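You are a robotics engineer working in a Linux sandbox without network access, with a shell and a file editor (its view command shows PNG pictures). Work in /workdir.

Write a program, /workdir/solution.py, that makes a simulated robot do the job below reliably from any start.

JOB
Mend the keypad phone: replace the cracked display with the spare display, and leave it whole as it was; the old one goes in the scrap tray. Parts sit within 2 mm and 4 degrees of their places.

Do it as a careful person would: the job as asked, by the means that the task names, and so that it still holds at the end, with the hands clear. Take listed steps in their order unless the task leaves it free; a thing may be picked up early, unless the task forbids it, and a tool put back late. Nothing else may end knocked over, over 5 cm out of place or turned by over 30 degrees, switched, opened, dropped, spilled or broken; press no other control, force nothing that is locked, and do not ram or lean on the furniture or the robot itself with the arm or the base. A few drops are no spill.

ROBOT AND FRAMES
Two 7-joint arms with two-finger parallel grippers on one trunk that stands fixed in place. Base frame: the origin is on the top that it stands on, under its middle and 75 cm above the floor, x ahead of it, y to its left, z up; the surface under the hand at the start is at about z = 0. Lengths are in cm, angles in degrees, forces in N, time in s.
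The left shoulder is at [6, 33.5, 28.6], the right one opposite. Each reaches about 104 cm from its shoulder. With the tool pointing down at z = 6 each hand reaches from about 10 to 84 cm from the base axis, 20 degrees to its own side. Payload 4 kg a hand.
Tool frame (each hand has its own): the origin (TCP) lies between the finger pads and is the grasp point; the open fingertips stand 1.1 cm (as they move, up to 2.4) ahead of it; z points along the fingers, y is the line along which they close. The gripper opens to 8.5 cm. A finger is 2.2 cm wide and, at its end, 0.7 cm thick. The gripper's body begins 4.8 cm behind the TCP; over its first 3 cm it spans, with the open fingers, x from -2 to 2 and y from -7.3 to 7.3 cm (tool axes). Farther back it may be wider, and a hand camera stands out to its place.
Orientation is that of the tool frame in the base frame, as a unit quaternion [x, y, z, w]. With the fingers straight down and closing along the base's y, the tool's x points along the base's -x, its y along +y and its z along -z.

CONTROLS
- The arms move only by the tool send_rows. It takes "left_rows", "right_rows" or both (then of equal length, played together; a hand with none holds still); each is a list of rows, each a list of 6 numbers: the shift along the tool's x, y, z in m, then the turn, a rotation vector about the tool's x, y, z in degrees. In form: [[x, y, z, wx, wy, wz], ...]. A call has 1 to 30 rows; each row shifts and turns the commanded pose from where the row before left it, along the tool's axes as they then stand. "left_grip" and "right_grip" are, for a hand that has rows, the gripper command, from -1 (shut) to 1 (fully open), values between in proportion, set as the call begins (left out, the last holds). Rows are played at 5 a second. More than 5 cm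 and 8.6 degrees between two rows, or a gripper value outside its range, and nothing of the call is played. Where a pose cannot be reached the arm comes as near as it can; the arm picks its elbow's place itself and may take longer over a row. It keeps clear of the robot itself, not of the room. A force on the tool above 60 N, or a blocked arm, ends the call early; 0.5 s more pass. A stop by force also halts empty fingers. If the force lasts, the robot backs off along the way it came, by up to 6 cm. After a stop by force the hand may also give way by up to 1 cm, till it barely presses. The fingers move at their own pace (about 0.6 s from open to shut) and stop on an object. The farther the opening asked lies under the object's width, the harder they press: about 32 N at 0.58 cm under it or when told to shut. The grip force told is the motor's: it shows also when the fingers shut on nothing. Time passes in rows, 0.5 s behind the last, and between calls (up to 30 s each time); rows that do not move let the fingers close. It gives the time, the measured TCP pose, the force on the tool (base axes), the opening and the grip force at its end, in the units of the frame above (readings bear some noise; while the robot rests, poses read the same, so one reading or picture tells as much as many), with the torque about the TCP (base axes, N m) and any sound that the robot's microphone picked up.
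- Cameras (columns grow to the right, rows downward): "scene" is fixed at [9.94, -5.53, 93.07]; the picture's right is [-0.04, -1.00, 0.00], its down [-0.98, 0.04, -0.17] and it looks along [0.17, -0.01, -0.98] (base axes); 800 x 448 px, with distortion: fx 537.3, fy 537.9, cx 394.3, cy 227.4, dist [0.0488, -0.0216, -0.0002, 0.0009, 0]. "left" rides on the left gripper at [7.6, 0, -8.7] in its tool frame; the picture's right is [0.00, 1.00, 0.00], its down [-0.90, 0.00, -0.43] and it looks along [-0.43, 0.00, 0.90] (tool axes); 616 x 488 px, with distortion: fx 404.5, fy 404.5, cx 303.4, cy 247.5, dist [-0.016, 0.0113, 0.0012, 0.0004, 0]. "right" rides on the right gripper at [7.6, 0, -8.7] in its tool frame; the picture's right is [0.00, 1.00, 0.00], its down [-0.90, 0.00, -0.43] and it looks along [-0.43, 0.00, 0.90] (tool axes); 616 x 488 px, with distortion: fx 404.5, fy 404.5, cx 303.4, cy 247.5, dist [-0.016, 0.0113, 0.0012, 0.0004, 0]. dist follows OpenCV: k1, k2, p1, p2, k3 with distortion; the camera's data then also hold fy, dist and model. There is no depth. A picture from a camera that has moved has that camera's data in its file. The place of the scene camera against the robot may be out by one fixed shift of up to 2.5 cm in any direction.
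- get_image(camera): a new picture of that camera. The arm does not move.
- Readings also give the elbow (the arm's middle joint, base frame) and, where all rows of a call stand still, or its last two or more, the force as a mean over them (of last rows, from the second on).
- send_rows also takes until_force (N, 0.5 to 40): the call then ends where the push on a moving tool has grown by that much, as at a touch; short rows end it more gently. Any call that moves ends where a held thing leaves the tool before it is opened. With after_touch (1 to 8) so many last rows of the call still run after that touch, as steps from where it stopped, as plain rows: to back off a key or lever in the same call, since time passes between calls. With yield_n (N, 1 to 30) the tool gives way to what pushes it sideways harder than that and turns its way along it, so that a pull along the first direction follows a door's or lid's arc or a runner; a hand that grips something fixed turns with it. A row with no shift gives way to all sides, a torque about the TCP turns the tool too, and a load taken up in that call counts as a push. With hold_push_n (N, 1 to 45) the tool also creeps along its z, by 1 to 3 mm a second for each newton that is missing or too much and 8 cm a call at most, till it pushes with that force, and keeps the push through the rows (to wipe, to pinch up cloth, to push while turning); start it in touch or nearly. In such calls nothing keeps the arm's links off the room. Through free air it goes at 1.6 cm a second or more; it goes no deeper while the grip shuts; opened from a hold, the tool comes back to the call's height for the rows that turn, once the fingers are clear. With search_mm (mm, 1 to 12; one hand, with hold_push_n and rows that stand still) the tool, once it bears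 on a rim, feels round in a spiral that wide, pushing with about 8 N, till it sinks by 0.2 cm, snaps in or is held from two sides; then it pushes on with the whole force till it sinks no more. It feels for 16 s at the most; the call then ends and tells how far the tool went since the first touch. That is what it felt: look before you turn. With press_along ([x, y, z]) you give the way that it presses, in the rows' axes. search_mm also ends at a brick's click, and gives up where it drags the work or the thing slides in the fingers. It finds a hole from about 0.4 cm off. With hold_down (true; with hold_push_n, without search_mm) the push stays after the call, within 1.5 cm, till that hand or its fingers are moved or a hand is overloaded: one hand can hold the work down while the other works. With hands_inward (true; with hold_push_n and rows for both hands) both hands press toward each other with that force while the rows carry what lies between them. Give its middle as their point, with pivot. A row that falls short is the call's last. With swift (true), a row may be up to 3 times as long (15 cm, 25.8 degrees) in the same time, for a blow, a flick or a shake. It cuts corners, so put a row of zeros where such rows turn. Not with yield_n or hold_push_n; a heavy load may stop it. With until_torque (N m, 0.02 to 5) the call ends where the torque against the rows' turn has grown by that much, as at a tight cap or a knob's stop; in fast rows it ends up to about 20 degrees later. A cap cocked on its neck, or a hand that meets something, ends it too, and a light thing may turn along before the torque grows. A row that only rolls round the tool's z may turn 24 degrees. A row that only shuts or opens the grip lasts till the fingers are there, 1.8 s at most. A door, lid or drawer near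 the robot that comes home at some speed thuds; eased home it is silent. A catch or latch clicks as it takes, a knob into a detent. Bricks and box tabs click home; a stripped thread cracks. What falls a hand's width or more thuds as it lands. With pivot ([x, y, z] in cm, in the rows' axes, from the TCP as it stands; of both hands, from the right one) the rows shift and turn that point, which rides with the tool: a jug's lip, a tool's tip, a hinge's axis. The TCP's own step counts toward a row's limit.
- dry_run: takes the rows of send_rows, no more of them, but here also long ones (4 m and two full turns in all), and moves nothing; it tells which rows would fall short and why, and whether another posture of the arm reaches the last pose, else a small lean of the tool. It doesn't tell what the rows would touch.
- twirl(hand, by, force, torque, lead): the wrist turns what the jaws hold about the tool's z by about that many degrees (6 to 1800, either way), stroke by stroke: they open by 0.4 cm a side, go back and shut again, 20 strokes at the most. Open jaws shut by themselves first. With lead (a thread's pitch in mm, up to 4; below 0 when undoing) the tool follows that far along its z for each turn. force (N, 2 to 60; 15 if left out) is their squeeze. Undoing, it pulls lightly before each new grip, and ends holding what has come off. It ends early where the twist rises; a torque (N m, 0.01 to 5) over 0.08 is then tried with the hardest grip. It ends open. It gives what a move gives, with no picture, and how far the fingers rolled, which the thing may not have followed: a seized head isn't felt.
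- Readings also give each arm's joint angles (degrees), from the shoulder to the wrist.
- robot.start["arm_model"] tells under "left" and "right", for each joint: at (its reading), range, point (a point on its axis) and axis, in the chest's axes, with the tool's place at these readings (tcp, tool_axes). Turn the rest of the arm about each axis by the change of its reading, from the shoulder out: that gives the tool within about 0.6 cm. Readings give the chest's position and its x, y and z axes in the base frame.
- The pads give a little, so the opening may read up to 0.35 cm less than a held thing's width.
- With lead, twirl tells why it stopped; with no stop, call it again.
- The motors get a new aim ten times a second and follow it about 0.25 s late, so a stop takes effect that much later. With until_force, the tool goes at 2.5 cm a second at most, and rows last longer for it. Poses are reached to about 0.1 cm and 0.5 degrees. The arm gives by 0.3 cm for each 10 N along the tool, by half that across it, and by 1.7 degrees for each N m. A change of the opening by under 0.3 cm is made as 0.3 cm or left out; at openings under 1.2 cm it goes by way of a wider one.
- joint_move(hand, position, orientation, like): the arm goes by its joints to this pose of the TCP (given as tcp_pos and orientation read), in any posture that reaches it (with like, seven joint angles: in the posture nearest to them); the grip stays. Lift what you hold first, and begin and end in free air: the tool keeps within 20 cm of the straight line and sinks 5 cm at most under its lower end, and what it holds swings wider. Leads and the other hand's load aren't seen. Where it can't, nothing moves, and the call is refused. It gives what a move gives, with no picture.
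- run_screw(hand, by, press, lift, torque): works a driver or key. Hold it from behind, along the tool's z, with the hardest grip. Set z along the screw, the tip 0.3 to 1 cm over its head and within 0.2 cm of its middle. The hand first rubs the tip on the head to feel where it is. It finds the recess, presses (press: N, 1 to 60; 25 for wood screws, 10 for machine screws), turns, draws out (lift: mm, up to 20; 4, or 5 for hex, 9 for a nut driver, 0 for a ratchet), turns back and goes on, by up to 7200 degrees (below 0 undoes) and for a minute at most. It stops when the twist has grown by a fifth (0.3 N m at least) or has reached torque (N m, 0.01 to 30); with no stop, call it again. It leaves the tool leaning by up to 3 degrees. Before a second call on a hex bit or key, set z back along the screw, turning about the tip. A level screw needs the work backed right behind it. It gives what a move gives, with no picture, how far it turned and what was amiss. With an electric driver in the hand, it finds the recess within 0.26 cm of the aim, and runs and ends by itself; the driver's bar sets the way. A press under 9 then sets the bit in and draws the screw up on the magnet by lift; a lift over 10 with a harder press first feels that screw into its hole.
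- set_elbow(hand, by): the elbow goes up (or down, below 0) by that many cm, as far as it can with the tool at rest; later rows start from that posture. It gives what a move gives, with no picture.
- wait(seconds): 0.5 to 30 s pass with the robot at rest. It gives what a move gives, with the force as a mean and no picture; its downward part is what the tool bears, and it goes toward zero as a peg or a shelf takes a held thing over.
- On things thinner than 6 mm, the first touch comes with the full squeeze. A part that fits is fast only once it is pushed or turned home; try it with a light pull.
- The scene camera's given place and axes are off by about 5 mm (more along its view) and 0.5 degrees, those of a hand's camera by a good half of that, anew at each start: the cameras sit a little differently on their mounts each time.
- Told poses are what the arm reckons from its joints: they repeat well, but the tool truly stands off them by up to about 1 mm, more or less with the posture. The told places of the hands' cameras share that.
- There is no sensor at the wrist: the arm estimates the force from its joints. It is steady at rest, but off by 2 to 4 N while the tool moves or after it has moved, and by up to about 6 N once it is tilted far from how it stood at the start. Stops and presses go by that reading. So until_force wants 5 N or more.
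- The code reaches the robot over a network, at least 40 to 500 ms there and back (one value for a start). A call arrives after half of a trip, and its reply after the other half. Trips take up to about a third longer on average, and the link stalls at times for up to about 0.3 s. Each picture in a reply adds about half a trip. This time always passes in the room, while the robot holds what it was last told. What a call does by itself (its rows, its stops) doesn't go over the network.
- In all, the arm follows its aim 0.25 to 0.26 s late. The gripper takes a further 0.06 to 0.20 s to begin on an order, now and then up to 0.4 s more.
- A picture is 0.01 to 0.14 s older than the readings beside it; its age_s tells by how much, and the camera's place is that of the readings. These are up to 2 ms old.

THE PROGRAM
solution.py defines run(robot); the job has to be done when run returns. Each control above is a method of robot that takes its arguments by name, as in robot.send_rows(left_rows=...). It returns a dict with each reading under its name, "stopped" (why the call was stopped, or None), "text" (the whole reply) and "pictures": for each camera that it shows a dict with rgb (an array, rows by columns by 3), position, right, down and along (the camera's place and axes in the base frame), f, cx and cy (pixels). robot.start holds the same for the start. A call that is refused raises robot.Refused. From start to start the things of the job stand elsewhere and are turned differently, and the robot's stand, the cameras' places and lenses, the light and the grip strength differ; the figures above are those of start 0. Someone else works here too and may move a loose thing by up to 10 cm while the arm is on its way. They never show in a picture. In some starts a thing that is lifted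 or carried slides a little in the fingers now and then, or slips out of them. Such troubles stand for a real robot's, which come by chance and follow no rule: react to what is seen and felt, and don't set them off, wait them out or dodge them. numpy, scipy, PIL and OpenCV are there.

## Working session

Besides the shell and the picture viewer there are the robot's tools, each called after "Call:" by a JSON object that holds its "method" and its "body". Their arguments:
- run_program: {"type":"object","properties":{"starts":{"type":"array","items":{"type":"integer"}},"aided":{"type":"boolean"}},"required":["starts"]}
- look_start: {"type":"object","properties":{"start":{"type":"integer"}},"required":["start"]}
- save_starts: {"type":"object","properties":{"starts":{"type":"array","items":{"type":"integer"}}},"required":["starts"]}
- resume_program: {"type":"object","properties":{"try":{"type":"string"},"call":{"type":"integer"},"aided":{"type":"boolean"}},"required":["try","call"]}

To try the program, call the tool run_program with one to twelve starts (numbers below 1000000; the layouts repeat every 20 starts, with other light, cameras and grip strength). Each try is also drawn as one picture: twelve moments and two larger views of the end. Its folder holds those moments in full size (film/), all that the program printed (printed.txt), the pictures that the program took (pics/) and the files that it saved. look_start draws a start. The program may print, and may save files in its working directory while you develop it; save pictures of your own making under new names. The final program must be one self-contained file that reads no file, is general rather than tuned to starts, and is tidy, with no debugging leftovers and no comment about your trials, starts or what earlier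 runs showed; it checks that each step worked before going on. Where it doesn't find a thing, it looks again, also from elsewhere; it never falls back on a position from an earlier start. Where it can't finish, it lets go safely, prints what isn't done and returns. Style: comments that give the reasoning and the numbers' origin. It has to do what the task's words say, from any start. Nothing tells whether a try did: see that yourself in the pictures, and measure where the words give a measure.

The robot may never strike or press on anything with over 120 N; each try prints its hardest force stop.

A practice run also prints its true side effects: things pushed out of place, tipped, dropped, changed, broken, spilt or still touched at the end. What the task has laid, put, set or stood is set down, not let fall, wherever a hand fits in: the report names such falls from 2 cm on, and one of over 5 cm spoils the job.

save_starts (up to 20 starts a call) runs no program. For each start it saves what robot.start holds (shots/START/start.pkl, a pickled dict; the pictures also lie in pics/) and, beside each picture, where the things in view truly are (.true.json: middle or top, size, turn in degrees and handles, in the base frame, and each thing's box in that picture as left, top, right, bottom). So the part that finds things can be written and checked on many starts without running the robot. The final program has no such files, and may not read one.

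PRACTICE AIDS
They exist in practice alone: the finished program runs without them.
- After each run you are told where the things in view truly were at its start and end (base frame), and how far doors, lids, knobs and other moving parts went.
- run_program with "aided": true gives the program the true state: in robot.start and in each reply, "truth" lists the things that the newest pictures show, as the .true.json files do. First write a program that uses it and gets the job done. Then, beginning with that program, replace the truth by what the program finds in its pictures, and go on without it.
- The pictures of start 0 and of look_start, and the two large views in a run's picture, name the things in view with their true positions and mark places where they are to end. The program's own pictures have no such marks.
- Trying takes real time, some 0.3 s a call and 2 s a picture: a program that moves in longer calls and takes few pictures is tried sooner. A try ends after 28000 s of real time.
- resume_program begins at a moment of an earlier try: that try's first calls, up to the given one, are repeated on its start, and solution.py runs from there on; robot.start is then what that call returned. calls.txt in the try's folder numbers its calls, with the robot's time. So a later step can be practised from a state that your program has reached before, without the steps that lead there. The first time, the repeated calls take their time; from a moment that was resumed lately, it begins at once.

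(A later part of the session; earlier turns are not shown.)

```bash
cd /workdir; cat dev/dbg.py; ls runs | tail -30; cat runs/029_start45/log.txt | grep -v "  mv " | grep -v "find" | tail -60
```

```text
# ---- development wrapper
import pickle, traceback
np.set_printoptions(precision=3,suppress=True,linewidth=220)
def show(T): return np.r_[T[:3,3],angles(T)].round(3)
REC=[]; STATE={'truth':None,'n':0,'t':0,'known':{}}
NAMES={'cover':'phone cover','bezel':'display bezel'}
import builtins
LOG=[]
def say(*a): LOG.append(' '.join(map(str,a)))
def print(*a,**k): say('>>',*a,f'[#{len(REC)-1} c{STATE["n"]}]'); builtins.print(*a,**k)
def note(*a,view=None,hand=None,model=None,fits=None,truth=None):
    if hand is not None:
        REC.append(dict(pic=view.picture,camera=view.camera.copy(),tool=hand.tool.copy(),w=hand.width,free=view.free>0,truth=STATE['truth'],finds=[],call=STATE['n'])); return
    if fits is not None:
        if REC: REC[-1]['finds'].append((next((k for k in('COVER','KEYPAD','BEZEL','DISPLAY','MAT','TRAY') if globals()[k].length==model.length),'PHONE'),[(f.pose,f.match,f.sight) for f in fits[:3]]))
        a=(f'    #{len(REC)-1} c{STATE["n"]}',REC[-1]['finds'][-1][0],*a[1:])
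    if truth and STATE['truth']:
        a+=tuple(f"TRUE {x['centre']} {x['yaw']+90:.0f} t{x['tilt']}" for x in STATE['truth'] if x['name']==NAMES.get(truth,truth))
    if a and a[0]=='STEP': a+=(f"[call {STATE['n']} t {STATE['t']}]",)
    say(*a)
class Spy:
    def __init__(s,r): s.r=r; s.start=r.start; s.Refused=r.Refused
    def __getattr__(s,k):
        f=getattr(s.r,k)
        def call(**kw):
            o=f(**kw); STATE['n']+=1; STATE['t']=o.get('t',STATE['t'])
            for l in o.get('text','').splitlines():
                if l.startswith('heard'): say('    <',l,'>')
            t=o.get('truth')
            if t is not None and k=='get_image':
                STATE['truth']=t=t['things'] if isinstance(t,dict) else t
                for x in t:
                    if x['name'] in('parts mat','scrap tray','leaflet') and x['centre'][1]<35:
                        p=STATE['known'].get(x['name'])
                        if p and np.hypot(p[0]-x['centre'][0],p[1]-x['centre'][1])>.3: print('  !! MOVED',x['name'],p,x['centre'],x['yaw'])
                        STATE['known'][x['name']]=x['centre']
            return o
        return call
_run=run
def run(robot):
    try: _run(Spy(robot))
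    except Exception: traceback.print_exc(file=__import__('sys').stdout)
    for r in REC: r['free']=np.packbits(r['free'])
    pickle.dump(REC,open('rec.pkl','wb'))
    open('log.txt','w').write('\n'.join(LOG)+'\n')
    print('END calls',STATE['n'],'pictures',len(REC),'t',STATE['t'])
021_start13
021_start19
021_start2
022_start0
023_start10
023_start19
023_start2
023_start8
024_start10
024_start11
024_start15
024_start24
024_start27
024_start8
025_start10
026_start10
027_start10
028_start10
029_start43
029_start44
029_start45
029_start46
029_start47
029_start49
029_start50
029_start52
029_start54
029_start56
029_start57
029_start58
  CHECK cover 0.025 [0.084 0.095 0.009 0.02 ]
  pressed 32 [-0.047 -0.086  0.006  0.299 -0.174  0.272]
    #60 c217 COVER ['0.97/1.00', '0.97/1.00', '0.97/1.00']
  located cover [28.823 -5.031  2.625  0.366  0.288 -0.053] TRUE [28.8, -5.0, 2.2] 0 t0
    #60 c217 PHONE ['0.84/0.38', '0.84/0.38', '0.83/0.38']
  on phone [-0.026 -0.015  0.064  0.467  0.349  0.111] phone [28.85  -5.017  1.922 -0.102 -0.061 -0.164]
  CHECK cover 0.031 [0.072 0.098 0.013 0.039]
>> fit the cover: the cover is not down on its seat [#60 c217]
STEP fit the keypad [call 217 t 263.1]
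    #61 c219 COVER ['0.98/1.00', '0.98/1.00', '0.98/1.00']
  located cover [28.849 -5.039  2.622  0.018  0.216 -0.053] TRUE [28.8, -5.0, 2.2] 0 t0
  at grip 0 0 0 [ 0.019  0.059  0.042  0.115  0.229 -0.167] False [ 1.6 -1.4  0.2]
  gripped 5.0 34.8 [ 1.9 -1.3  1.3]
    < heard: pop >
    #62 c226 COVER ['0.93/0.94', '0.92/0.94', '0.92/0.94']
  hold [ 0.     0.004 -0.028 -0.176  0.071 -0.218] 5.0  TRUE [28.8, -5.0, 3.7] 0 t0
    #63 c229 COVER ['0.97/0.94', '0.97/0.95', '0.97/0.94']
  hold [-0.002 -0.01  -0.037  0.274 -0.126 -0.255] 5.0  TRUE [26.3, 18.5, 3.8] 18 t0
  lowered True [-0.005 -0.028 -0.041  0.214 -0.284 -0.087] [ 1.1 -2.3  1.6]
    #64 c236 COVER ['0.97/1.00', '0.97/1.00', '0.81/1.00']
  located cover [26.249 18.496  1.76   0.089 -0.378 17.476] TRUE [26.2, 18.5, 1.4] 17 t0
    #65 c239 KEYPAD ['0.97/1.00', '0.97/1.00', '0.97/1.00']
  located keypad [26.244 -5.023  2.714 -0.261 -0.066 -0.076] TRUE [26.3, -5.0, 2.3] 0 t0
    #65 c239 PHONE ['0.94/0.56', '0.94/0.56', '0.94/0.56']
  on phone [-0.011  0.011 -0.002 -0.284 -0.22  -0.108] phone [28.868 -4.999  1.92   0.023  0.154  0.025]
  CHECK keypad 0.016 [-0.047 -0.05  -0.03  -0.032]
STEP fit the cover [call 239 t 286.2]
    #66 c241 COVER ['0.89/1.00', '0.89/1.00', '0.83/1.00']
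  located cover [26.257 18.502  1.759  0.204 -0.316 17.482] TRUE [26.2, 18.5, 1.4] 17 t0
  at grip 0 0 0 [ 0.074 -0.042  0.029 -0.017  0.113 -0.01 ] False [ 1.9 -0.8 -0.5]
  gripped 5.0 34.7 [ 1.5 -1.2 -0.2]
    #67 c247 COVER ['0.99/0.94', '0.98/0.94', '0.97/0.94']
  hold [ 0.038 -0.008  0.017  0.221 -0.317  0.056] 5.0  TRUE [26.3, 18.5, 3.8] 18 t0
    #68 c249 COVER ['0.99/0.94', '0.98/0.94', '0.98/0.94']
  hold [ 0.031 -0.009  0.042 -0.102 -0.164 -0.066] 5.0  TRUE [28.8, -4.9, 3.7] 0 t1
    #68 c249 PHONE ['0.91/0.60', '0.91/0.60', '0.90/0.60']
  on phone [-0.102  0.054  1.491 -0.13   0.239 -0.035] phone [28.852 -5.009  1.922 -0.086  0.17   0.084]
    #69 c251 COVER ['0.95/0.94', '0.94/0.94', '0.82/0.94']
  hold [ 0.033 -0.002  0.033  0.137 -0.208  0.055] 5.0  TRUE [28.8, -4.9, 2.9] 0 t1
    #69 c251 PHONE ['0.85/0.53', '0.85/0.53', '0.85/0.53']
  on phone [-0.08   0.05   0.67   0.115  0.349  0.093] phone [28.868 -5.006  1.923 -0.092  0.016  0.076]
    #70 c254 COVER ['0.93/0.94', '0.92/0.94', '0.91/0.94']
  hold [ 0.011 -0.001  0.06  -0.3   -0.46   0.025] 5.0  TRUE [28.8, -5.0, 2.3] 0 t0
    #70 c254 PHONE ['0.82/0.39', '0.82/0.39', '0.82/0.39']
  on phone [-0.042 -0.003  0.173 -0.157 -0.201  0.045] phone [28.862 -4.99   1.938 -0.143 -0.144 -0.02 ]
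  TOUCH cover 0.044 [0.16  0.146 0.201 0.187] True
    < heard: snap >
  pushed [-0.049 -0.003  0.043 -0.156 -0.316  0.159]
    #71 c259 COVER ['0.98/1.00', '0.98/1.00', '0.98/1.00']
  located cover [28.846 -4.986  2.629 -0.138  0.155  0.179] TRUE [28.8, -5.0, 2.2] 0 t0
    #71 c259 PHONE ['0.87/0.39', '0.87/0.39', '0.86/0.39']
  on phone [-0.023 -0.002  0.052 -0.004  0.238 -0.011] phone [28.871 -4.985  1.938 -0.134 -0.083  0.19 ]
  CHECK cover 0.024 [0.07  0.055 0.033 0.018]
  pressed 24 [-0.021 -0.072  0.013  0.248 -0.147 -0.191]
    #72 c264 COVER ['0.99/1.00', '0.98/1.00', '0.97/1.00']
  located cover [28.812 -5.005  2.62   0.082  0.04   0.042] TRUE [28.8, -5.0, 2.2] 0 t0
    #72 c264 PHONE ['0.81/0.39', '0.81/0.39', '0.81/0.39']
  on phone [-0.028 -0.003  0.034  0.251  0.147 -0.023] phone [28.842 -5.004  1.947 -0.169 -0.107  0.064]
  CHECK cover 0.029 [0.031 0.038 0.013 0.02 ]
>> The phone is whole again with the spare display, and the cracked one is in the scrap tray. [#72 c266]
```

```bash
cd /workdir; cat runs/029_start58/log.txt | grep -v "  mv " | grep -v "find" | head -120; ls runs/029_start58; head -c 1500 runs/029_start58/calls.txt
```

```text
  calibrate [ 0.562 -0.224 -0.259  0.112 -0.019 -0.066] 0.8
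  calibrate [ 0.569 -0.228 -0.261  0.025 -0.013 -0.159] 0.8
    #2 c10 COVER ['0.96/1.00', '0.96/1.00', '0.96/1.00']
    #3 c12 MAT ['0.97/0.91', '0.59/0.91', '0.25/0.72']
    #4 c14 MAT ['0.98/0.87', '0.76/0.96', '0.13/0.85']
    #5 c16 DISPLAY ['0.97/1.00', '0.97/1.00', '0.97/1.00']
    #6 c18 TRAY ['0.00/0.46']
    #7 c20 TRAY []
    #8 c22 TRAY ['0.98/1.00', '0.25/1.00', '0.20/1.00']
    #9 c24 TRAY ['0.98/1.00', '0.39/0.83', '0.13/1.00']
    #10 c26 COVER ['0.92/1.00', '0.92/1.00', '0.92/1.00']
  located cover [28.892 -5.036  2.614 -0.168  0.007  0.041] TRUE [28.8, -5.0, 2.2] 0 t0
mat [26.325 15.879  0.178  0.     0.     9.183] tray [  21.798  -25.446    2.076   -0.      -0.    -162.197] spare [21.653 10.569  1.364 -0.042 -0.234  9.184] table 0.025238730170696666
STEP take off the cover [call 26 t 42.6]
    #11 c28 COVER ['0.97/1.00', '0.97/1.00', '0.96/1.00']
  located cover [28.864 -5.017  2.633  0.118  0.053  0.007] TRUE [28.8, -5.0, 2.2] 0 t0
    #11 c28 PHONE ['0.83/0.37', '0.83/0.37', '0.83/0.37']
  on phone [-0.016 -0.003  0.025  0.109  0.025 -0.023] phone [28.88  -5.014  1.969  0.009  0.028  0.03 ]
  first heights [0.022 0.032 0.017 0.027]
  at grip 0 0 0 [ 0.034 -0.013  0.073  0.     0.     0.007] False [ 0.6 -1.   1.4]
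  gripped 4.99 36.2 [ 0.6 -1.1  1.9]
    < heard: pop >
    #12 c34 COVER ['0.96/0.94', '0.95/0.94', '0.94/0.94']
  hold [ 0.041  0.005  0.001 -0.046 -0.173  0.129] 4.99  TRUE [28.8, -5.0, 3.7] 0 t0
    #13 c37 COVER ['0.93/0.94', '0.87/0.94', '0.86/0.94']
  hold [ 0.036 -0.008  0.004 -0.285 -0.2   -0.086] 4.99  TRUE [28.5, 21.6, 3.8] 9 t0
  lowered True [ 0.016 -0.016 -0.056  0.048 -0.104 -0.134] [-0.7 -0.5 -0.3]
    #14 c44 COVER ['0.83/1.00', '0.76/1.00', '0.76/1.00']
  located cover [28.718 21.523  1.724 -0.274  0.053  9.517] TRUE [28.6, 21.5, 1.4] 9 t0
STEP take off the keypad [call 44 t 61.9]
    #15 c47 KEYPAD ['0.97/1.00', '0.97/1.00', '0.97/1.00']
  located keypad [26.227 -5.003  2.7   -0.281  0.037  0.075] TRUE [26.2, -5.0, 2.3] 0 t0
    #15 c47 PHONE ['0.94/0.56', '0.94/0.56', '0.94/0.56']
  on phone [ 0.038  0.005 -0.045 -0.273 -0.218 -0.098] phone [28.816 -5.     1.987 -0.008  0.256  0.172]
  first heights [-0.045 -0.065 -0.025 -0.045]
  at grip 0 0 0 [ 0.027  0.003  0.018  0.    -0.229  0.075] False [-0.8 -0.6  0.6]
  gripped 3.63 34.7 [-1.   0.7  2.7]
    #16 c53 KEYPAD ['0.94/0.91', '0.94/0.91', '0.94/0.91']
  hold [-0.013 -0.013 -0.09   0.903 -0.006 -0.078] 3.63  TRUE [26.1, -5.0, 3.8] 0 t1
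    #17 c56 KEYPAD ['0.95/0.91', '0.94/0.91', '0.94/0.91']
  hold [-0.009 -0.013 -0.095  1.079 -0.22  -0.044] 3.63  TRUE [31.9, 10.1, 3.7] 9 t0
  lowered True [ 0.021 -0.014 -0.16   0.054 -0.012  0.166] [ 0.7 -0.4  1.3]
    #18 c63 KEYPAD ['0.98/1.00', '0.98/1.00', '0.98/1.00']
  located keypad [31.865 10.096  1.729 -0.241  0.072  8.818] TRUE [31.8, 10.1, 1.4] 9 t0
STEP take off the bezel [call 63 t 83.0]
    #19 c65 BEZEL ['0.98/1.00', '0.97/1.00', '0.97/1.00']
  located bezel [31.532 -5.01   2.41   0.103  0.068  0.085] TRUE [31.2, -5.0, 2.2] 0 t0
    #19 c65 PHONE ['0.96/1.00', '0.96/1.00', '0.96/1.00']
  on phone [-0.004 -0.004  0.016  0.034  0.023  0.022] phone [28.84  -5.008  1.953  0.069  0.045  0.064]
  first heights [0.016 0.019 0.014 0.017]
  at grip 0 0 0 [-0.098 -0.041 -0.007 -0.344 -0.115 -0.258] False [-0.1 -0.5  0.5]
  gripped 4.31 36.1 [-0.2 -0.8  0.8]
    < heard: pop >
    #20 c71 BEZEL ['0.91/0.78', '0.90/0.78', '0.90/0.78']
  hold [-0.084  0.002 -0.044 -0.594  0.526 -0.626] 4.31  TRUE [31.2, -5.0, 3.6] 0 t0
    #21 c74 BEZEL ['0.96/0.78', '0.96/0.78', '0.96/0.78']
  hold [-0.073 -0.004 -0.058 -0.103  0.208 -0.453] 4.31  TRUE [30.6, 15.7, 3.5] 9 t0
  lowered True [-0.043 -0.017 -0.062  0.007 -0.029 -0.12 ] [-0.3 -1.3  1.6]
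    #22 c81 BEZEL ['0.98/1.00', '0.98/1.00', '0.98/1.00']
  located bezel [30.995 15.711  1.39   0.256 -0.08   9.362] TRUE [30.7, 15.7, 1.2] 9 t0
STEP put the cracked display in the scrap tray [call 81 t 102.2]
    #23 c84 TRAY ['0.98/1.00', '0.34/0.86', '0.12/1.00']
    #24 c86 TRAY ['0.98/1.00', '0.37/0.83', '0.13/1.00']
  area in tray 0.0
    #25 c88 DISPLAY ['0.95/1.00', '0.95/1.00', '0.95/1.00']
  located cracked display [31.527 -5.004  2.288 -0.066  0.175 -0.685] TRUE [31.5, -5.0, 2.2] -1 t0
    #25 c88 PHONE ['0.98/1.00', '0.98/1.00', '0.98/1.00']
  on phone [ 0.006 -0.004 -0.072 -0.12   0.116 -0.464] phone [28.841 -4.989  1.943  0.053  0.059 -0.221]
  first heights [-0.064 -0.071 -0.073 -0.08 ]
  at grip 0 0 0 [-0.024 -0.056 -0.052 -0.114  0.115 -0.112] False [-0.6 -1.2  0.6]
  gripped 3.61 34.7 [ 1.  -0.3  6.6]
    #26 c94 DISPLAY ['0.96/1.00', '0.96/1.00', '0.36/1.00']
  hold [-0.034 -0.005 -0.165  0.487  0.157  0.206] 3.61  TRUE [31.5, -5.1, 3.7] -1 t0
>> put the cracked display in the scrap tray: the cracked display slipped out of the fingers [#26 c95]
STEP put the cracked display in the scrap tray [call 95 t 120.0]
    #27 c98 TRAY ['0.98/1.00', '0.41/0.82', '0.08/1.00']
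    #28 c100 TRAY ['0.98/1.00', '0.38/0.80', '0.09/1.00']
  area in tray 0.0
    #29 c102 DISPLAY ['0.93/1.00', '0.93/1.00', '0.86/1.00']
    #30 c104 DISPLAY ['0.95/1.00', '0.95/1.00', '0.95/1.00']
  located cracked display [ 25.267 -16.427   0.334   0.015   0.255 -11.981] TRUE [25.2, -16.4, 0.2] -12 t0
  at grip 0 0 0.12 [-0.092  0.016 -0.476  0.558 -0.174  0.193] True [ 1.9 -0.6 -0.1]
>> put the cracked display in the scrap tray: a finger landed on something beside the cracked display [#30 c108]
STEP put the cracked display in the scrap tray [call 108 t 135.3]
>>   !! MOVED scrap tray [21.8, -25.4, 1.1] [21.8, -27.6, 1.1] -77.0 [#30 c111]
    #31 c111 TRAY ['0.98/1.00', '0.48/0.79', '0.11/1.00']
    #32 c113 TRAY ['0.98/1.00', '0.16/1.00', '0.11/0.96']
  area in tray 0.0
    #33 c115 DISPLAY ['0.95/1.00', '0.95/1.00', '0.95/1.00']
  located cracked display [ 25.263 -16.405   0.32   -0.133   0.344 -11.974] TRUE [25.2, -16.4, 0.2] -12 t0
  at grip 1 0 0.12 [-0.031 -0.022  0.065 -0.017 -0.161  0.044] False [-0.4 -1.3  1.6]
  gripped 4.4 36.2 [-0.9  0.7  6. ]
    #34 c122 DISPLAY ['0.95/0.76', '0.95/0.76', '0.95/0.76']
  hold [ 0.004  0.053 -0.016 -0.538  0.123  0.074] 4.4  TRUE [25.1, -16.4, 3.5] -12 t0
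    #35 c124 DISPLAY ['0.95/0.76', '0.95/0.76', '0.95/0.76']
  hold [ 0.006  0.045 -0.003 -0.562  0.29   0.184] 4.4  TRUE [21.8, -27.6, 3.5] -38 t0
    #35 c124 TRAY ['0.97/0.76', '0.22/0.77', '0.18/0.75']
  lowered True [ 0.009 -0.032  0.026 -0.19   0.1    0.152] [ 0.6 -1.   1. ]
    #36 c130 TRAY ['0.98/1.00', '0.11/1.00', '0.12/0.96']
    #37 c132 TRAY ['0.98/1.00', '0.14/0.96', '0.13/1.00']
  area in tray 16.25
STEP fit the spare display [call 132 t 166.3]
    #38 c134 DISPLAY ['0.97/1.00', '0.97/1.00', '0.97/1.00']
  located spare display [21.628 10.641  1.455  0.074  0.245  9.225] TRUE [21.6, 10.6, 1.3] 9 t0
  at grip 0 0 0 [ 0.028  0.004  0.005 -0.     0.    -0.065] False [ 0.6 -1.7 -0.8]
  gripped 3.61 36.0 [ 0.7 -1.7 -0.7]
    #39 c140 DISPLAY ['0.97/0.95', '0.97/0.95', '0.97/0.95']
  hold [ 0.015 -0.014  0.108  3.255  0.111 -0.132] 3.61  TRUE [21.6, 10.7, 3.7] 9 t3
    #40 c142 DISPLAY ['0.97/0.94', '0.97/0.94', '0.97/0.94']
  hold [ 0.016 -0.014  0.106  3.311  0.145 -0.004] 3.61  TRUE [31.4, -5.1, 3.8] 0 t0
    #40 c142 PHONE ['0.98/1.00', '0.97/1.00', '0.97/1.00']
  on phone [-0.05  -0.033  1.542 -0.132  0.038  0.12 ] phone [28.832 -5.04   1.973  0.12   0.11  -0.013]
    #41 c144 DISPLAY ['0.97/0.94', '0.97/0.94', '0.97/0.94']
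  hold [ 0.017 -0.014  0.104  3.286  0.136 -0.015] 3.61  TRUE [31.4, -5.1, 2.9] 0 t0
    #41 c144 PHONE ['0.94/1.00', '0.94/1.00', '0.93/1.00']
  on phone [-0.024 -0.062  0.708 -0.139 -0.111  0.13 ] phone [28.862 -5.013  1.936  0.103  0.135 -0.031]
    #42 c147 DISPLAY ['0.97/0.94', '0.97/0.94', '0.97/0.94']
  hold [ 0.018 -0.014  0.104  3.336  0.115  0.01 ] 3.61  TRUE [31.4, -5.0, 2.5] 0 t0
    #42 c147 PHONE ['0.97/1.00', '0.97/1.00', '0.97/1.00']
  on phone [-0.028 -0.017  0.33  -0.057 -0.122  0.144] phone [28.858 -5.03   1.933  0.07   0.126 -0.02 ]
calls.txt
film
film.png
log.txt
pics
printed.txt
rec.pkl
solution.py
1 1.0 s send_rows
2 3.7 s send_rows
3 4.9 s send_rows
4 7.0 s send_rows
5 9.0 s send_rows
6 9.1 s get_image
7 11.6 s send_rows
8 11.6 s get_image
9 14.2 s send_rows
10 14.3 s get_image
11 19.1 s send_rows
12 19.2 s get_image
13 22.2 s send_rows
14 22.3 s get_image
15 24.0 s send_rows
16 24.1 s get_image
17 27.8 s send_rows
18 27.8 s get_image
19 31.6 s send_rows
20 31.7 s get_image
21 36.6 s send_rows
22 36.7 s get_image
23 39.8 s send_rows
24 39.9 s get_image
25 42.6 s send_rows
26 42.7 s get_image
27 44.6 s send_rows
28 44.6 s get_image
29 46.0 s send_rows
30 48.4 s send_rows
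31 49.9 s send_rows
32 51.2 s send_rows
33 52.0 s send_rows
34 52.1 s get_image
35 52.5 s dry_run
36 54.7 s send_rows
37 54.8 s get_image
38 55.8 s send_rows
39 57.4 s send_rows
40 59.4 s send_rows
41 60.4 s send_rows
42 61.2 s send_rows
43 61.9 s send_rows
44 62.0 s get_image
45 63.1 s send_rows
46 65.8 s send_rows
47 65.9 s get_image
48 67.3 s send_rows
49 69.3 s send_rows
50 70.9 s send_rows
51 73.2 s send_rows
52 74.0 s send_rows
53 74.1 s get_image
54 74.5 s dry_run
55 76.0 s send_rows
56 76.1 s get_image
57 77.0 s send_rows
58 78.6 s send_rows
59 80.5 s send_rows
60 81.5 s send_rows
61 82.3 s send_rows
62 83.0 s send_rows
63 83.1 s get_image
64 85.6 s send_rows
65 85.6 s get_image
66 87.8 s send_rows
67 89.8 s send_rows
68 90.8 s send_rows
69 92.2 s send_rows
70 92.9 s send_rows
71 93.0 s get_image
72 93.4 s dry_run
73 95.1 s send_rows
74 95.2 s get_image
75 96.1 s send_rows
76 97.7 s send_rows
7
```

```bash
cd /workdir; cat runs/029_*/log.txt | grep "heard" | sort | uniq -c; for d in runs/029_*; do echo $d; grep -E "TOUCH (cover|bezel)|heard: (snap|click)|pushed|pressed|CHECK (cover|bezel)" $d/log.txt; done | head -190
```

```text
     25     < heard: pop >
     25     < heard: snap >
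runs/029_start43
  TOUCH bezel 0.033 [0.155 0.174 0.144 0.163] True
    < heard: snap >
  pushed [ 0.042 -0.058  0.038 -0.086 -0.22  -0.072]
  CHECK bezel 0.005 [-0.003 -0.005 -0.004 -0.007]
  TOUCH cover 0.03 [0.12  0.109 0.158 0.148] True
    < heard: snap >
  pushed [ 0.033 -0.067 -0.286 -0.232 -0.307 -0.005]
  CHECK cover 0.078 [-0.003  0.022 -0.077 -0.051]
runs/029_start44
  CHECK bezel 0.792 [ 0.348 -0.108  0.451 -0.005]
  TOUCH bezel 0.049 [0.093 0.111 0.067 0.085] True
    < heard: snap >
  pushed [ 0.074  0.    -0.061  0.357 -0.155  0.25 ]
  CHECK bezel 0.011 [-0.007  0.    -0.005  0.002]
  TOUCH cover 0.021 [0.157 0.174 0.129 0.146] True
    < heard: snap >
  pushed [ 0.009 -0.028 -0.088  0.31   0.139 -0.039]
  CHECK cover 0.03 [0.023 0.028 0.003 0.008]
runs/029_start45
  TOUCH bezel 0.051 [0.142 0.163 0.107 0.128] True
  pushed [-0.001 -0.03   0.105  0.166  0.408 -0.179]
  CHECK bezel 0.026 [0.106 0.107 0.11  0.111]
    < heard: snap >
  pressed 24 [ 0.044 -0.154  0.036 -0.034 -0.291  0.045]
  CHECK bezel 0.004 [ 0.005 -0.004  0.004 -0.006]
  TOUCH cover 0.03 [0.141 0.132 0.188 0.179] True
    < heard: snap >
  pushed [-0.071  0.031  0.03  -0.104 -0.345 -0.016]
  CHECK cover 0.016 [ 0.081  0.089 -0.002  0.005]
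  pressed 24 [ 0.012 -0.06   0.031  0.281  0.231 -0.041]
  CHECK cover 0.026 [0.074 0.102 0.007 0.035]
  pressed 32 [ 0.003 -0.053  0.007  0.176  0.084  0.014]
  CHECK cover 0.023 [0.067 0.072 0.022 0.027]
  CHECK cover 0.034 [0.077 0.094 0.024 0.041]
  pressed 24 [-0.007 -0.072  0.012 -0.074 -0.242  0.042]
  CHECK cover 0.04 [0.092 0.106 0.022 0.035]
  pressed 32 [-0.061 -0.042  0.023  0.183  0.068  0.339]
  CHECK cover 0.025 [0.066 0.076 0.016 0.026]
  CHECK cover 0.024 [ 0.075  0.081 -0.008 -0.002]
  pressed 24 [-0.008 -0.045  0.026  0.084  0.109 -0.092]
  CHECK cover 0.025 [0.084 0.095 0.009 0.02 ]
  pressed 32 [-0.047 -0.086  0.006  0.299 -0.174  0.272]
  CHECK cover 0.031 [0.072 0.098 0.013 0.039]
  TOUCH cover 0.044 [0.16  0.146 0.201 0.187] True
    < heard: snap >
  pushed [-0.049 -0.003  0.043 -0.156 -0.316  0.159]
  CHECK cover 0.024 [0.07  0.055 0.033 0.018]
  pressed 24 [-0.021 -0.072  0.013  0.248 -0.147 -0.191]
  CHECK cover 0.029 [0.031 0.038 0.013 0.02 ]
runs/029_start46
  TOUCH bezel 0.031 [0.169 0.185 0.156 0.171] True
  pushed [ 0.01  -0.037  0.16   0.092  0.154  0.287]
  CHECK bezel 0.045 [0.116 0.114 0.092 0.09 ]
    < heard: snap >
  pressed 24 [-0.029 -0.041  0.036  0.042  0.092  0.24 ]
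  CHECK bezel 0.018 [ 0.018  0.02  -0.006 -0.005]
  TOUCH cover 0.034 [0.161 0.142 0.186 0.167] True
    < heard: snap >
  pushed [-0.004  0.027 -0.056 -0.222 -0.467  0.052]
  CHECK cover 0.047 [0.034 0.048 0.026 0.039]
runs/029_start47
  TOUCH bezel 0.044 [0.08  0.072 0.11  0.102] True
  pushed [ 0.04  -0.043  0.052  0.017 -0.684 -0.118]
  CHECK bezel 0.029 [0.117 0.122 0.098 0.103]
    < heard: snap >
  pressed 24 [-0.012 -0.11   0.029 -0.06  -0.087 -0.168]
  CHECK bezel 0.004 [-0.002  0.008 -0.01   0.001]
  TOUCH cover 0.067 [0.153 0.198 0.097 0.142] True
  pushed [ 0.06  -0.055 -0.293  0.745  0.049  0.124]
  CHECK cover 0.055 [0.089 0.072 0.09  0.073]
    < heard: snap >
  pressed 24 [-0.013 -0.112 -0.067  0.33  -0.255  0.118]
  CHECK cover 0.024 [-0.029 -0.006 -0.033 -0.01 ]
runs/029_start49
  TOUCH bezel 0.022 [0.166 0.159 0.146 0.138] True
  pushed [0.03  0.007 0.142 0.015 0.231 0.203]
  CHECK bezel 0.062 [0.104 0.101 0.11  0.107]
    < heard: snap >
  pressed 24 [-0.058 -0.02   0.008  0.351 -0.071  0.274]
  CHECK bezel 0.014 [-0.006  0.006  0.002  0.013]
  TOUCH cover 0.017 [0.177 0.172 0.12  0.115] True
    < heard: snap >
  pushed [-0.046 -0.017 -0.124 -0.17   0.05  -0.151]
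  CHECK cover 0.034 [0.009 0.021 0.018 0.029]
runs/029_start50
  TOUCH bezel 0.031 [0.136 0.153 0.148 0.165] True
  pushed [ 0.034 -0.075  0.121  0.229 -0.14   0.135]
  CHECK bezel 0.045 [0.129 0.109 0.13  0.111]
    < heard: snap >
  pressed 24 [ 0.012 -0.062  0.038 -0.275  0.157  0.402]
  CHECK bezel 0.014 [0.005 0.003 0.011 0.009]
  TOUCH cover 0.03 [0.167 0.165 0.161 0.159] True
    < heard: snap >
  pushed [-0.027 -0.     0.033 -0.017 -0.085  0.014]
  CHECK cover 0.035 [ 0.065  0.021  0.016 -0.027]
runs/029_start52
  TOUCH bezel 0.181 [0.426 0.453 0.364 0.391] True
  TOUCH bezel 0.048 [0.13  0.155 0.134 0.158] True
    < heard: snap >
  pushed [-0.001 -0.004 -0.026  0.095 -0.152 -0.334]
  CHECK bezel 0.009 [ 0.01   0.018 -0.011 -0.003]
  TOUCH cover 0.041 [0.164 0.185 0.14  0.16 ] True
    < heard: snap >
  pushed [ 0.014 -0.068 -0.088  0.006 -0.11   0.194]
  CHECK cover 0.026 [0.001 0.011 0.008 0.018]
runs/029_start54
  TOUCH bezel 0.03 [0.206 0.212 0.112 0.118] True
  pushed [-0.028 -0.008  0.112 -0.035  1.41   0.172]
  CHECK bezel 0.037 [0.12  0.113 0.107 0.1  ]
    < heard: snap >
  pressed 24 [-0.026 -0.069  0.046 -0.03   0.202 -0.003]
  CHECK bezel 0.011 [-0.002 -0.01   0.012  0.004]
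  TOUCH cover 0.01 [0.173 0.137 0.123 0.087] True
    < heard: snap >
  pushed [ 0.041  0.028 -0.01  -0.298 -0.095 -0.173]
  CHECK cover 0.042 [ 0.033 -0.003 -0.013 -0.048]
runs/029_start56
  TOUCH bezel 0.062 [0.11  0.134 0.15  0.175] True
  pushed [ 0.099  0.022 -0.127  0.438 -0.685 -0.05 ]
  CHECK bezel 0.032 [0.123 0.111 0.117 0.105]
    < heard: snap >
  pressed 24 [-0.026 -0.087 -0.006 -0.026 -0.204  0.322]
  CHECK bezel 0.02 [ 0.015  0.012 -0.012 -0.015]
  CHECK cover 0.558 [ 0.664 -0.063  0.746  0.019]
  TOUCH cover 0.025 [0.24  0.228 0.095 0.083] True
    < heard: snap >
  pushed [-0.039  0.006 -0.068 -0.133  0.599 -0.079]
  CHECK cover 0.063 [0.031 0.051 0.004 0.024]
runs/029_start57
  TOUCH bezel 0.033 [0.139 0.153 0.136 0.15 ] True
    < heard: snap >
  pushed [ 0.003 -0.001  0.025  0.186  0.045  0.053]
  CHECK bezel 0.006 [ 0.022 -0.017  0.013 -0.026]
  TOUCH cover 0.037 [0.155 0.216 0.124 0.185] True
    < heard: snap >
  pushed [-0.031  0.04  -0.07   0.7   -0.079  0.038]
  CHECK cover 0.054 [0.036 0.014 0.049 0.026]
runs/029_start58
  TOUCH bezel 0.034 [0.139 0.125 0.114 0.099] True
  pushed [ 0.034 -0.049  0.019 -0.306  0.293  0.181]
    < heard: snap >
  CHECK bezel 0.053 [-0.044 -0.033 -0.023 -0.012]
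  TOUCH cover 0.063 [0.189 0.128 0.198 0.137] True
    < heard: snap >
  pushed [-0.009  0.091  0.033 -0.591 -0.159 -0.256]
  CHECK cover 0.057 [ 0.002  0.019 -0.025 -0.008]
```

```bash
cd /workdir; for d in runs/029_*; do echo $d; grep -E "^>>|at grip|gripped" $d/log.txt | grep -B2 "^>>" | grep -v "^--"; done
```

```text
runs/029_start43
  at grip 0 0 0 [ 0.096 -0.032 -0.051  0.006  0.229 -0.118] False [ 0.5 -0.1  0.1]
  gripped 5.0 19.1 [0.8 0.  0.2]
>> The phone is whole again with the spare display, and the cracked one is in the scrap tray. [#51 c182]
runs/029_start44
  at grip 0 0 0 [-0.008 -0.038  0.015  0.     0.115  0.209] False [-0.3 -0.9  1.8]
  gripped 3.61 32.2 [-0.4 -1.4  5.6]
>> put the cracked display in the scrap tray: the cracked display slipped out of the fingers [#24 c90]
  at grip 0 0 0 [-0.002  0.005  0.021 -0.    -0.115  0.198] False [ 0.3 -2.5  2.4]
  gripped 4.28 32.0 [ 0.6 -2.   4.1]
>> fit the bezel: the bezel slipped out of the fingers [#35 c126]
  at grip 1 0 0.12 [-0.045 -0.026  0.05  -0.215 -0.134  0.223] False [ 0.  -1.9  2.7]
  gripped 5.04 32.5 [-2.7 -0.9  9.7]
>> fit the bezel: the bezel needs a new grip [#40 c148]
  at grip 0 0 0 [-0.015  0.042 -0.022  0.    -0.115  0.37 ] False [-0.8 -2.3  1.7]
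  gripped 5.01 32.6 [-0.8 -2.4  1.7]
>> The phone is whole again with the spare display, and the cracked one is in the scrap tray. [#59 c212]
runs/029_start45
  at grip 0 0 0 [ 0.011  0.004  0.039 -0.21  -0.147  0.128] False [ 0.3 -2.6  1.4]
  gripped 5.0 35.3 [ 0.3 -2.6  1.7]
>> fit the cover: the cover is not down on its seat [#54 c193]
>> fit the cover: the cover is not down on its seat [#57 c205]
>> fit the cover: the cover is not down on its seat [#60 c217]
  at grip 0 0 0 [ 0.074 -0.042  0.029 -0.017  0.113 -0.01 ] False [ 1.9 -0.8 -0.5]
  gripped 5.0 34.7 [ 1.5 -1.2 -0.2]
>> The phone is whole again with the spare display, and the cracked one is in the scrap tray. [#72 c266]
runs/029_start46
  at grip 0 0 0 [ 0.018  0.025  0.024 -0.038  0.36  -0.211] False [ 0.4 -0.8  1. ]
  gripped 4.99 24.3 [-0.3 -0.9 -0.3]
>> The phone is whole again with the spare display, and the cracked one is in the scrap tray. [#52 c185]
runs/029_start47
  at grip 0 0 0 [-0.047 -0.008 -0.004  0.114 -0.229 -0.056] False [-0.8  0.3  1.5]
  gripped 3.6 19.5 [-0.7  1.4  4.7]
>> put the cracked display in the scrap tray: the cracked display slipped out of the fingers [#26 c95]
  at grip 0 0 0 [-0.011 -0.053  0.012 -0.231 -0.111  0.035] False [ 0.5  2.  -0.7]
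  gripped 4.99 19.5 [ 0.4  2.1 -0.9]
>> The phone is whole again with the spare display, and the cracked one is in the scrap tray. [#54 c191]
runs/029_start49
  at grip 0 0 0 [ 0.002 -0.08  -0.028  0.115  0.004  0.052] False [1.2 0.2 1.3]
  gripped 4.99 32.6 [ 0.9 -0.1  1.2]
>> The phone is whole again with the spare display, and the cracked one is in the scrap tray. [#54 c190]
runs/029_start50
  at grip 0 0 0 [-0.067  0.088  0.073  0.141  0.08   0.011] False [-0.2  0.5  1.7]
  gripped 3.64 35.3 [-1.3  0.   2. ]
>> fit the keypad: the keypad slipped out of the fingers [#44 c163]
  at grip 0 0 0 [-0.077  0.016 -0.004  0.     0.     0.12 ] False [-0.6 -1.4  1.5]
  gripped 5.0 40.6 [-1.2 -0.4  1.8]
>> The phone is whole again with the spare display, and the cracked one is in the scrap tray. [#57 c207]
runs/029_start52
  at grip 0 0 0 [-0.001  0.007  0.021 -0.126  0.102  0.046] False [0.7 1.6 0.9]
  gripped 4.99 32.9 [0.6 1.6 1.1]
>> The phone is whole again with the spare display, and the cracked one is in the scrap tray. [#52 c185]
runs/029_start54
  at grip 0 0 0 [-0.019 -0.018 -0.033 -0.344  0.115  0.268] False [-0.9 -0.7  2.7]
  gripped 5.0 39.4 [-0.8 -0.8  3.1]
>> take off the cover: the cover slipped out of the fingers [#11 c32]
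  at grip 0 0 0 [ 0.02  -0.018  0.012  0.114 -0.007  0.003] False [ 0.3 -0.7 -0.7]
  gripped 5.0 39.5 [ 0.5  0.1 -0.4]
>> The phone is whole again with the spare display, and the cracked one is in the scrap tray. [#58 c204]
runs/029_start56
  at grip 0 0 0 [ 0.026 -0.05  -0.102  0.229  0.114  0.186] False [0.1 1.2 0.3]
  gripped 2.84 1.3 [1.4 2.  7.7]
>> take off the keypad: the fingers closed badly on the keypad [#15 c51]
  at grip 0 0 0 [ 0.016 -0.016 -0.016  0.344 -0.115 -0.226] False [0.  1.7 0.7]
  gripped 3.6 41.6 [1.2 1.6 3. ]
>> put the cracked display in the scrap tray: the cracked display slipped out of the fingers [#27 c102]
  at grip 0 0 0.12 [-0.018 -0.038  0.027 -0.124 -0.105 -0.132] False [2.6 1.1 2.6]
  gripped 3.6 42.3 [2.6 1.6 5.5]
>> put the cracked display in the scrap tray: the cracked display slipped out of the fingers [#32 c118]
  at grip 0 0 0 [ 0.026 -0.047 -0.047 -0.115  0.    -0.108] False [0.  1.8 2.4]
  gripped 2.84 1.0 [1.  2.6 2.2]
>> fit the spare display: the fingers closed badly on the spare display [#35 c129]
  at grip 1 0 0 [-0.018  0.01   0.085 -0.244 -0.079 -0.127] False [1.3 1.5 0.6]
  gripped 4.39 41.9 [1.3 1.5 1.4]
>> fit the spare display: the spare display slipped out of the fingers [#36 c138]
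  at grip 0 0 0 [-0.02   0.007  0.066  0.229 -0.115 -0.297] False [1.6 0.5 0. ]
  gripped 5.0 41.5 [ 1.  -0.1  1.2]
>> fit the cover: the cover slipped out of the fingers [#59 c218]
  at grip 1 0 0 [-0.004 -0.003 -0.307 -0.222 -0.055 -0.017] False [0.6 0.6 5.6]
  gripped 0.49 40.5 [0.7 0.8 5.6]
>> fit the cover: the cover slipped out of the fingers [#62 c234]
  at grip 1 0 0 [ 0.002 -0.004 -0.44  -0.067  0.019 -0.035] True [0.8 1.1 2.2]
>> fit the cover: a finger landed on something beside the cover [#64 c243]
  at grip 2 0 0 [-0.007 -0.006 -0.197  0.101 -0.09   0.244] True [0.  2.3 1. ]
  gripped 0.56 40.6 [0.4 2.1 0. ]
>> fit the keypad: the cover slipped out of the fingers [#66 c255]
  at grip 0 0 0 [0.024 0.026 0.014 0.    0.115 0.095] False [1.8 2.9 0.8]
  gripped 5.0 41.7 [1.6 2.2 0.9]
>> The phone is whole again with the spare display, and the cracked one is in the scrap tray. [#78 c301]
runs/029_start57
  at grip 0 0 0 [-0.024  0.057 -0.054 -0.229 -0.115  0.157] False [1.4 0.8 0.3]
  gripped 4.32 25.3 [1.4 0.3 0.4]
>> take off the bezel: the bezel slipped out of the fingers [#20 c73]
  at grip 0 0 0 [ 0.006 -0.008 -0.067  0.082 -0.243 -0.07 ] False [ 0.5 -0.2 -0.9]
  gripped 4.99 25.1 [ 0.5 -0.1 -0.7]
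>> The phone is whole again with the spare display, and the cracked one is in the scrap tray. [#57 c201]
runs/029_start58
  at grip 0 0 0 [-0.024 -0.056 -0.052 -0.114  0.115 -0.112] False [-0.6 -1.2  0.6]
  gripped 3.61 34.7 [ 1.  -0.3  6.6]
>> put the cracked display in the scrap tray: the cracked display slipped out of the fingers [#26 c95]
  at grip 0 0 0.12 [-0.092  0.016 -0.476  0.558 -0.174  0.193] True [ 1.9 -0.6 -0.1]
>> put the cracked display in the scrap tray: a finger landed on something beside the cracked display [#30 c108]
>>   !! MOVED scrap tray [21.8, -25.4, 1.1] [21.8, -27.6, 1.1] -77.0 [#30 c111]
  at grip 0 0 0 [ 0.028  0.004  0.005 -0.     0.    -0.065] False [ 0.6 -1.7 -0.8]
  gripped 3.61 36.0 [ 0.7 -1.7 -0.7]
>> fit the spare display: the spare display is not down on its seat [#43 c151]
  at grip 0 0 0 [ 0.032  0.014 -0.033 -0.     0.    -0.177] False [-0.3 -1.3 -0.2]
  gripped 4.99 35.5 [-0.6 -1.5  0.1]
>> The phone is whole again with the spare display, and the cracked one is in the scrap tray. [#67 c231]
```

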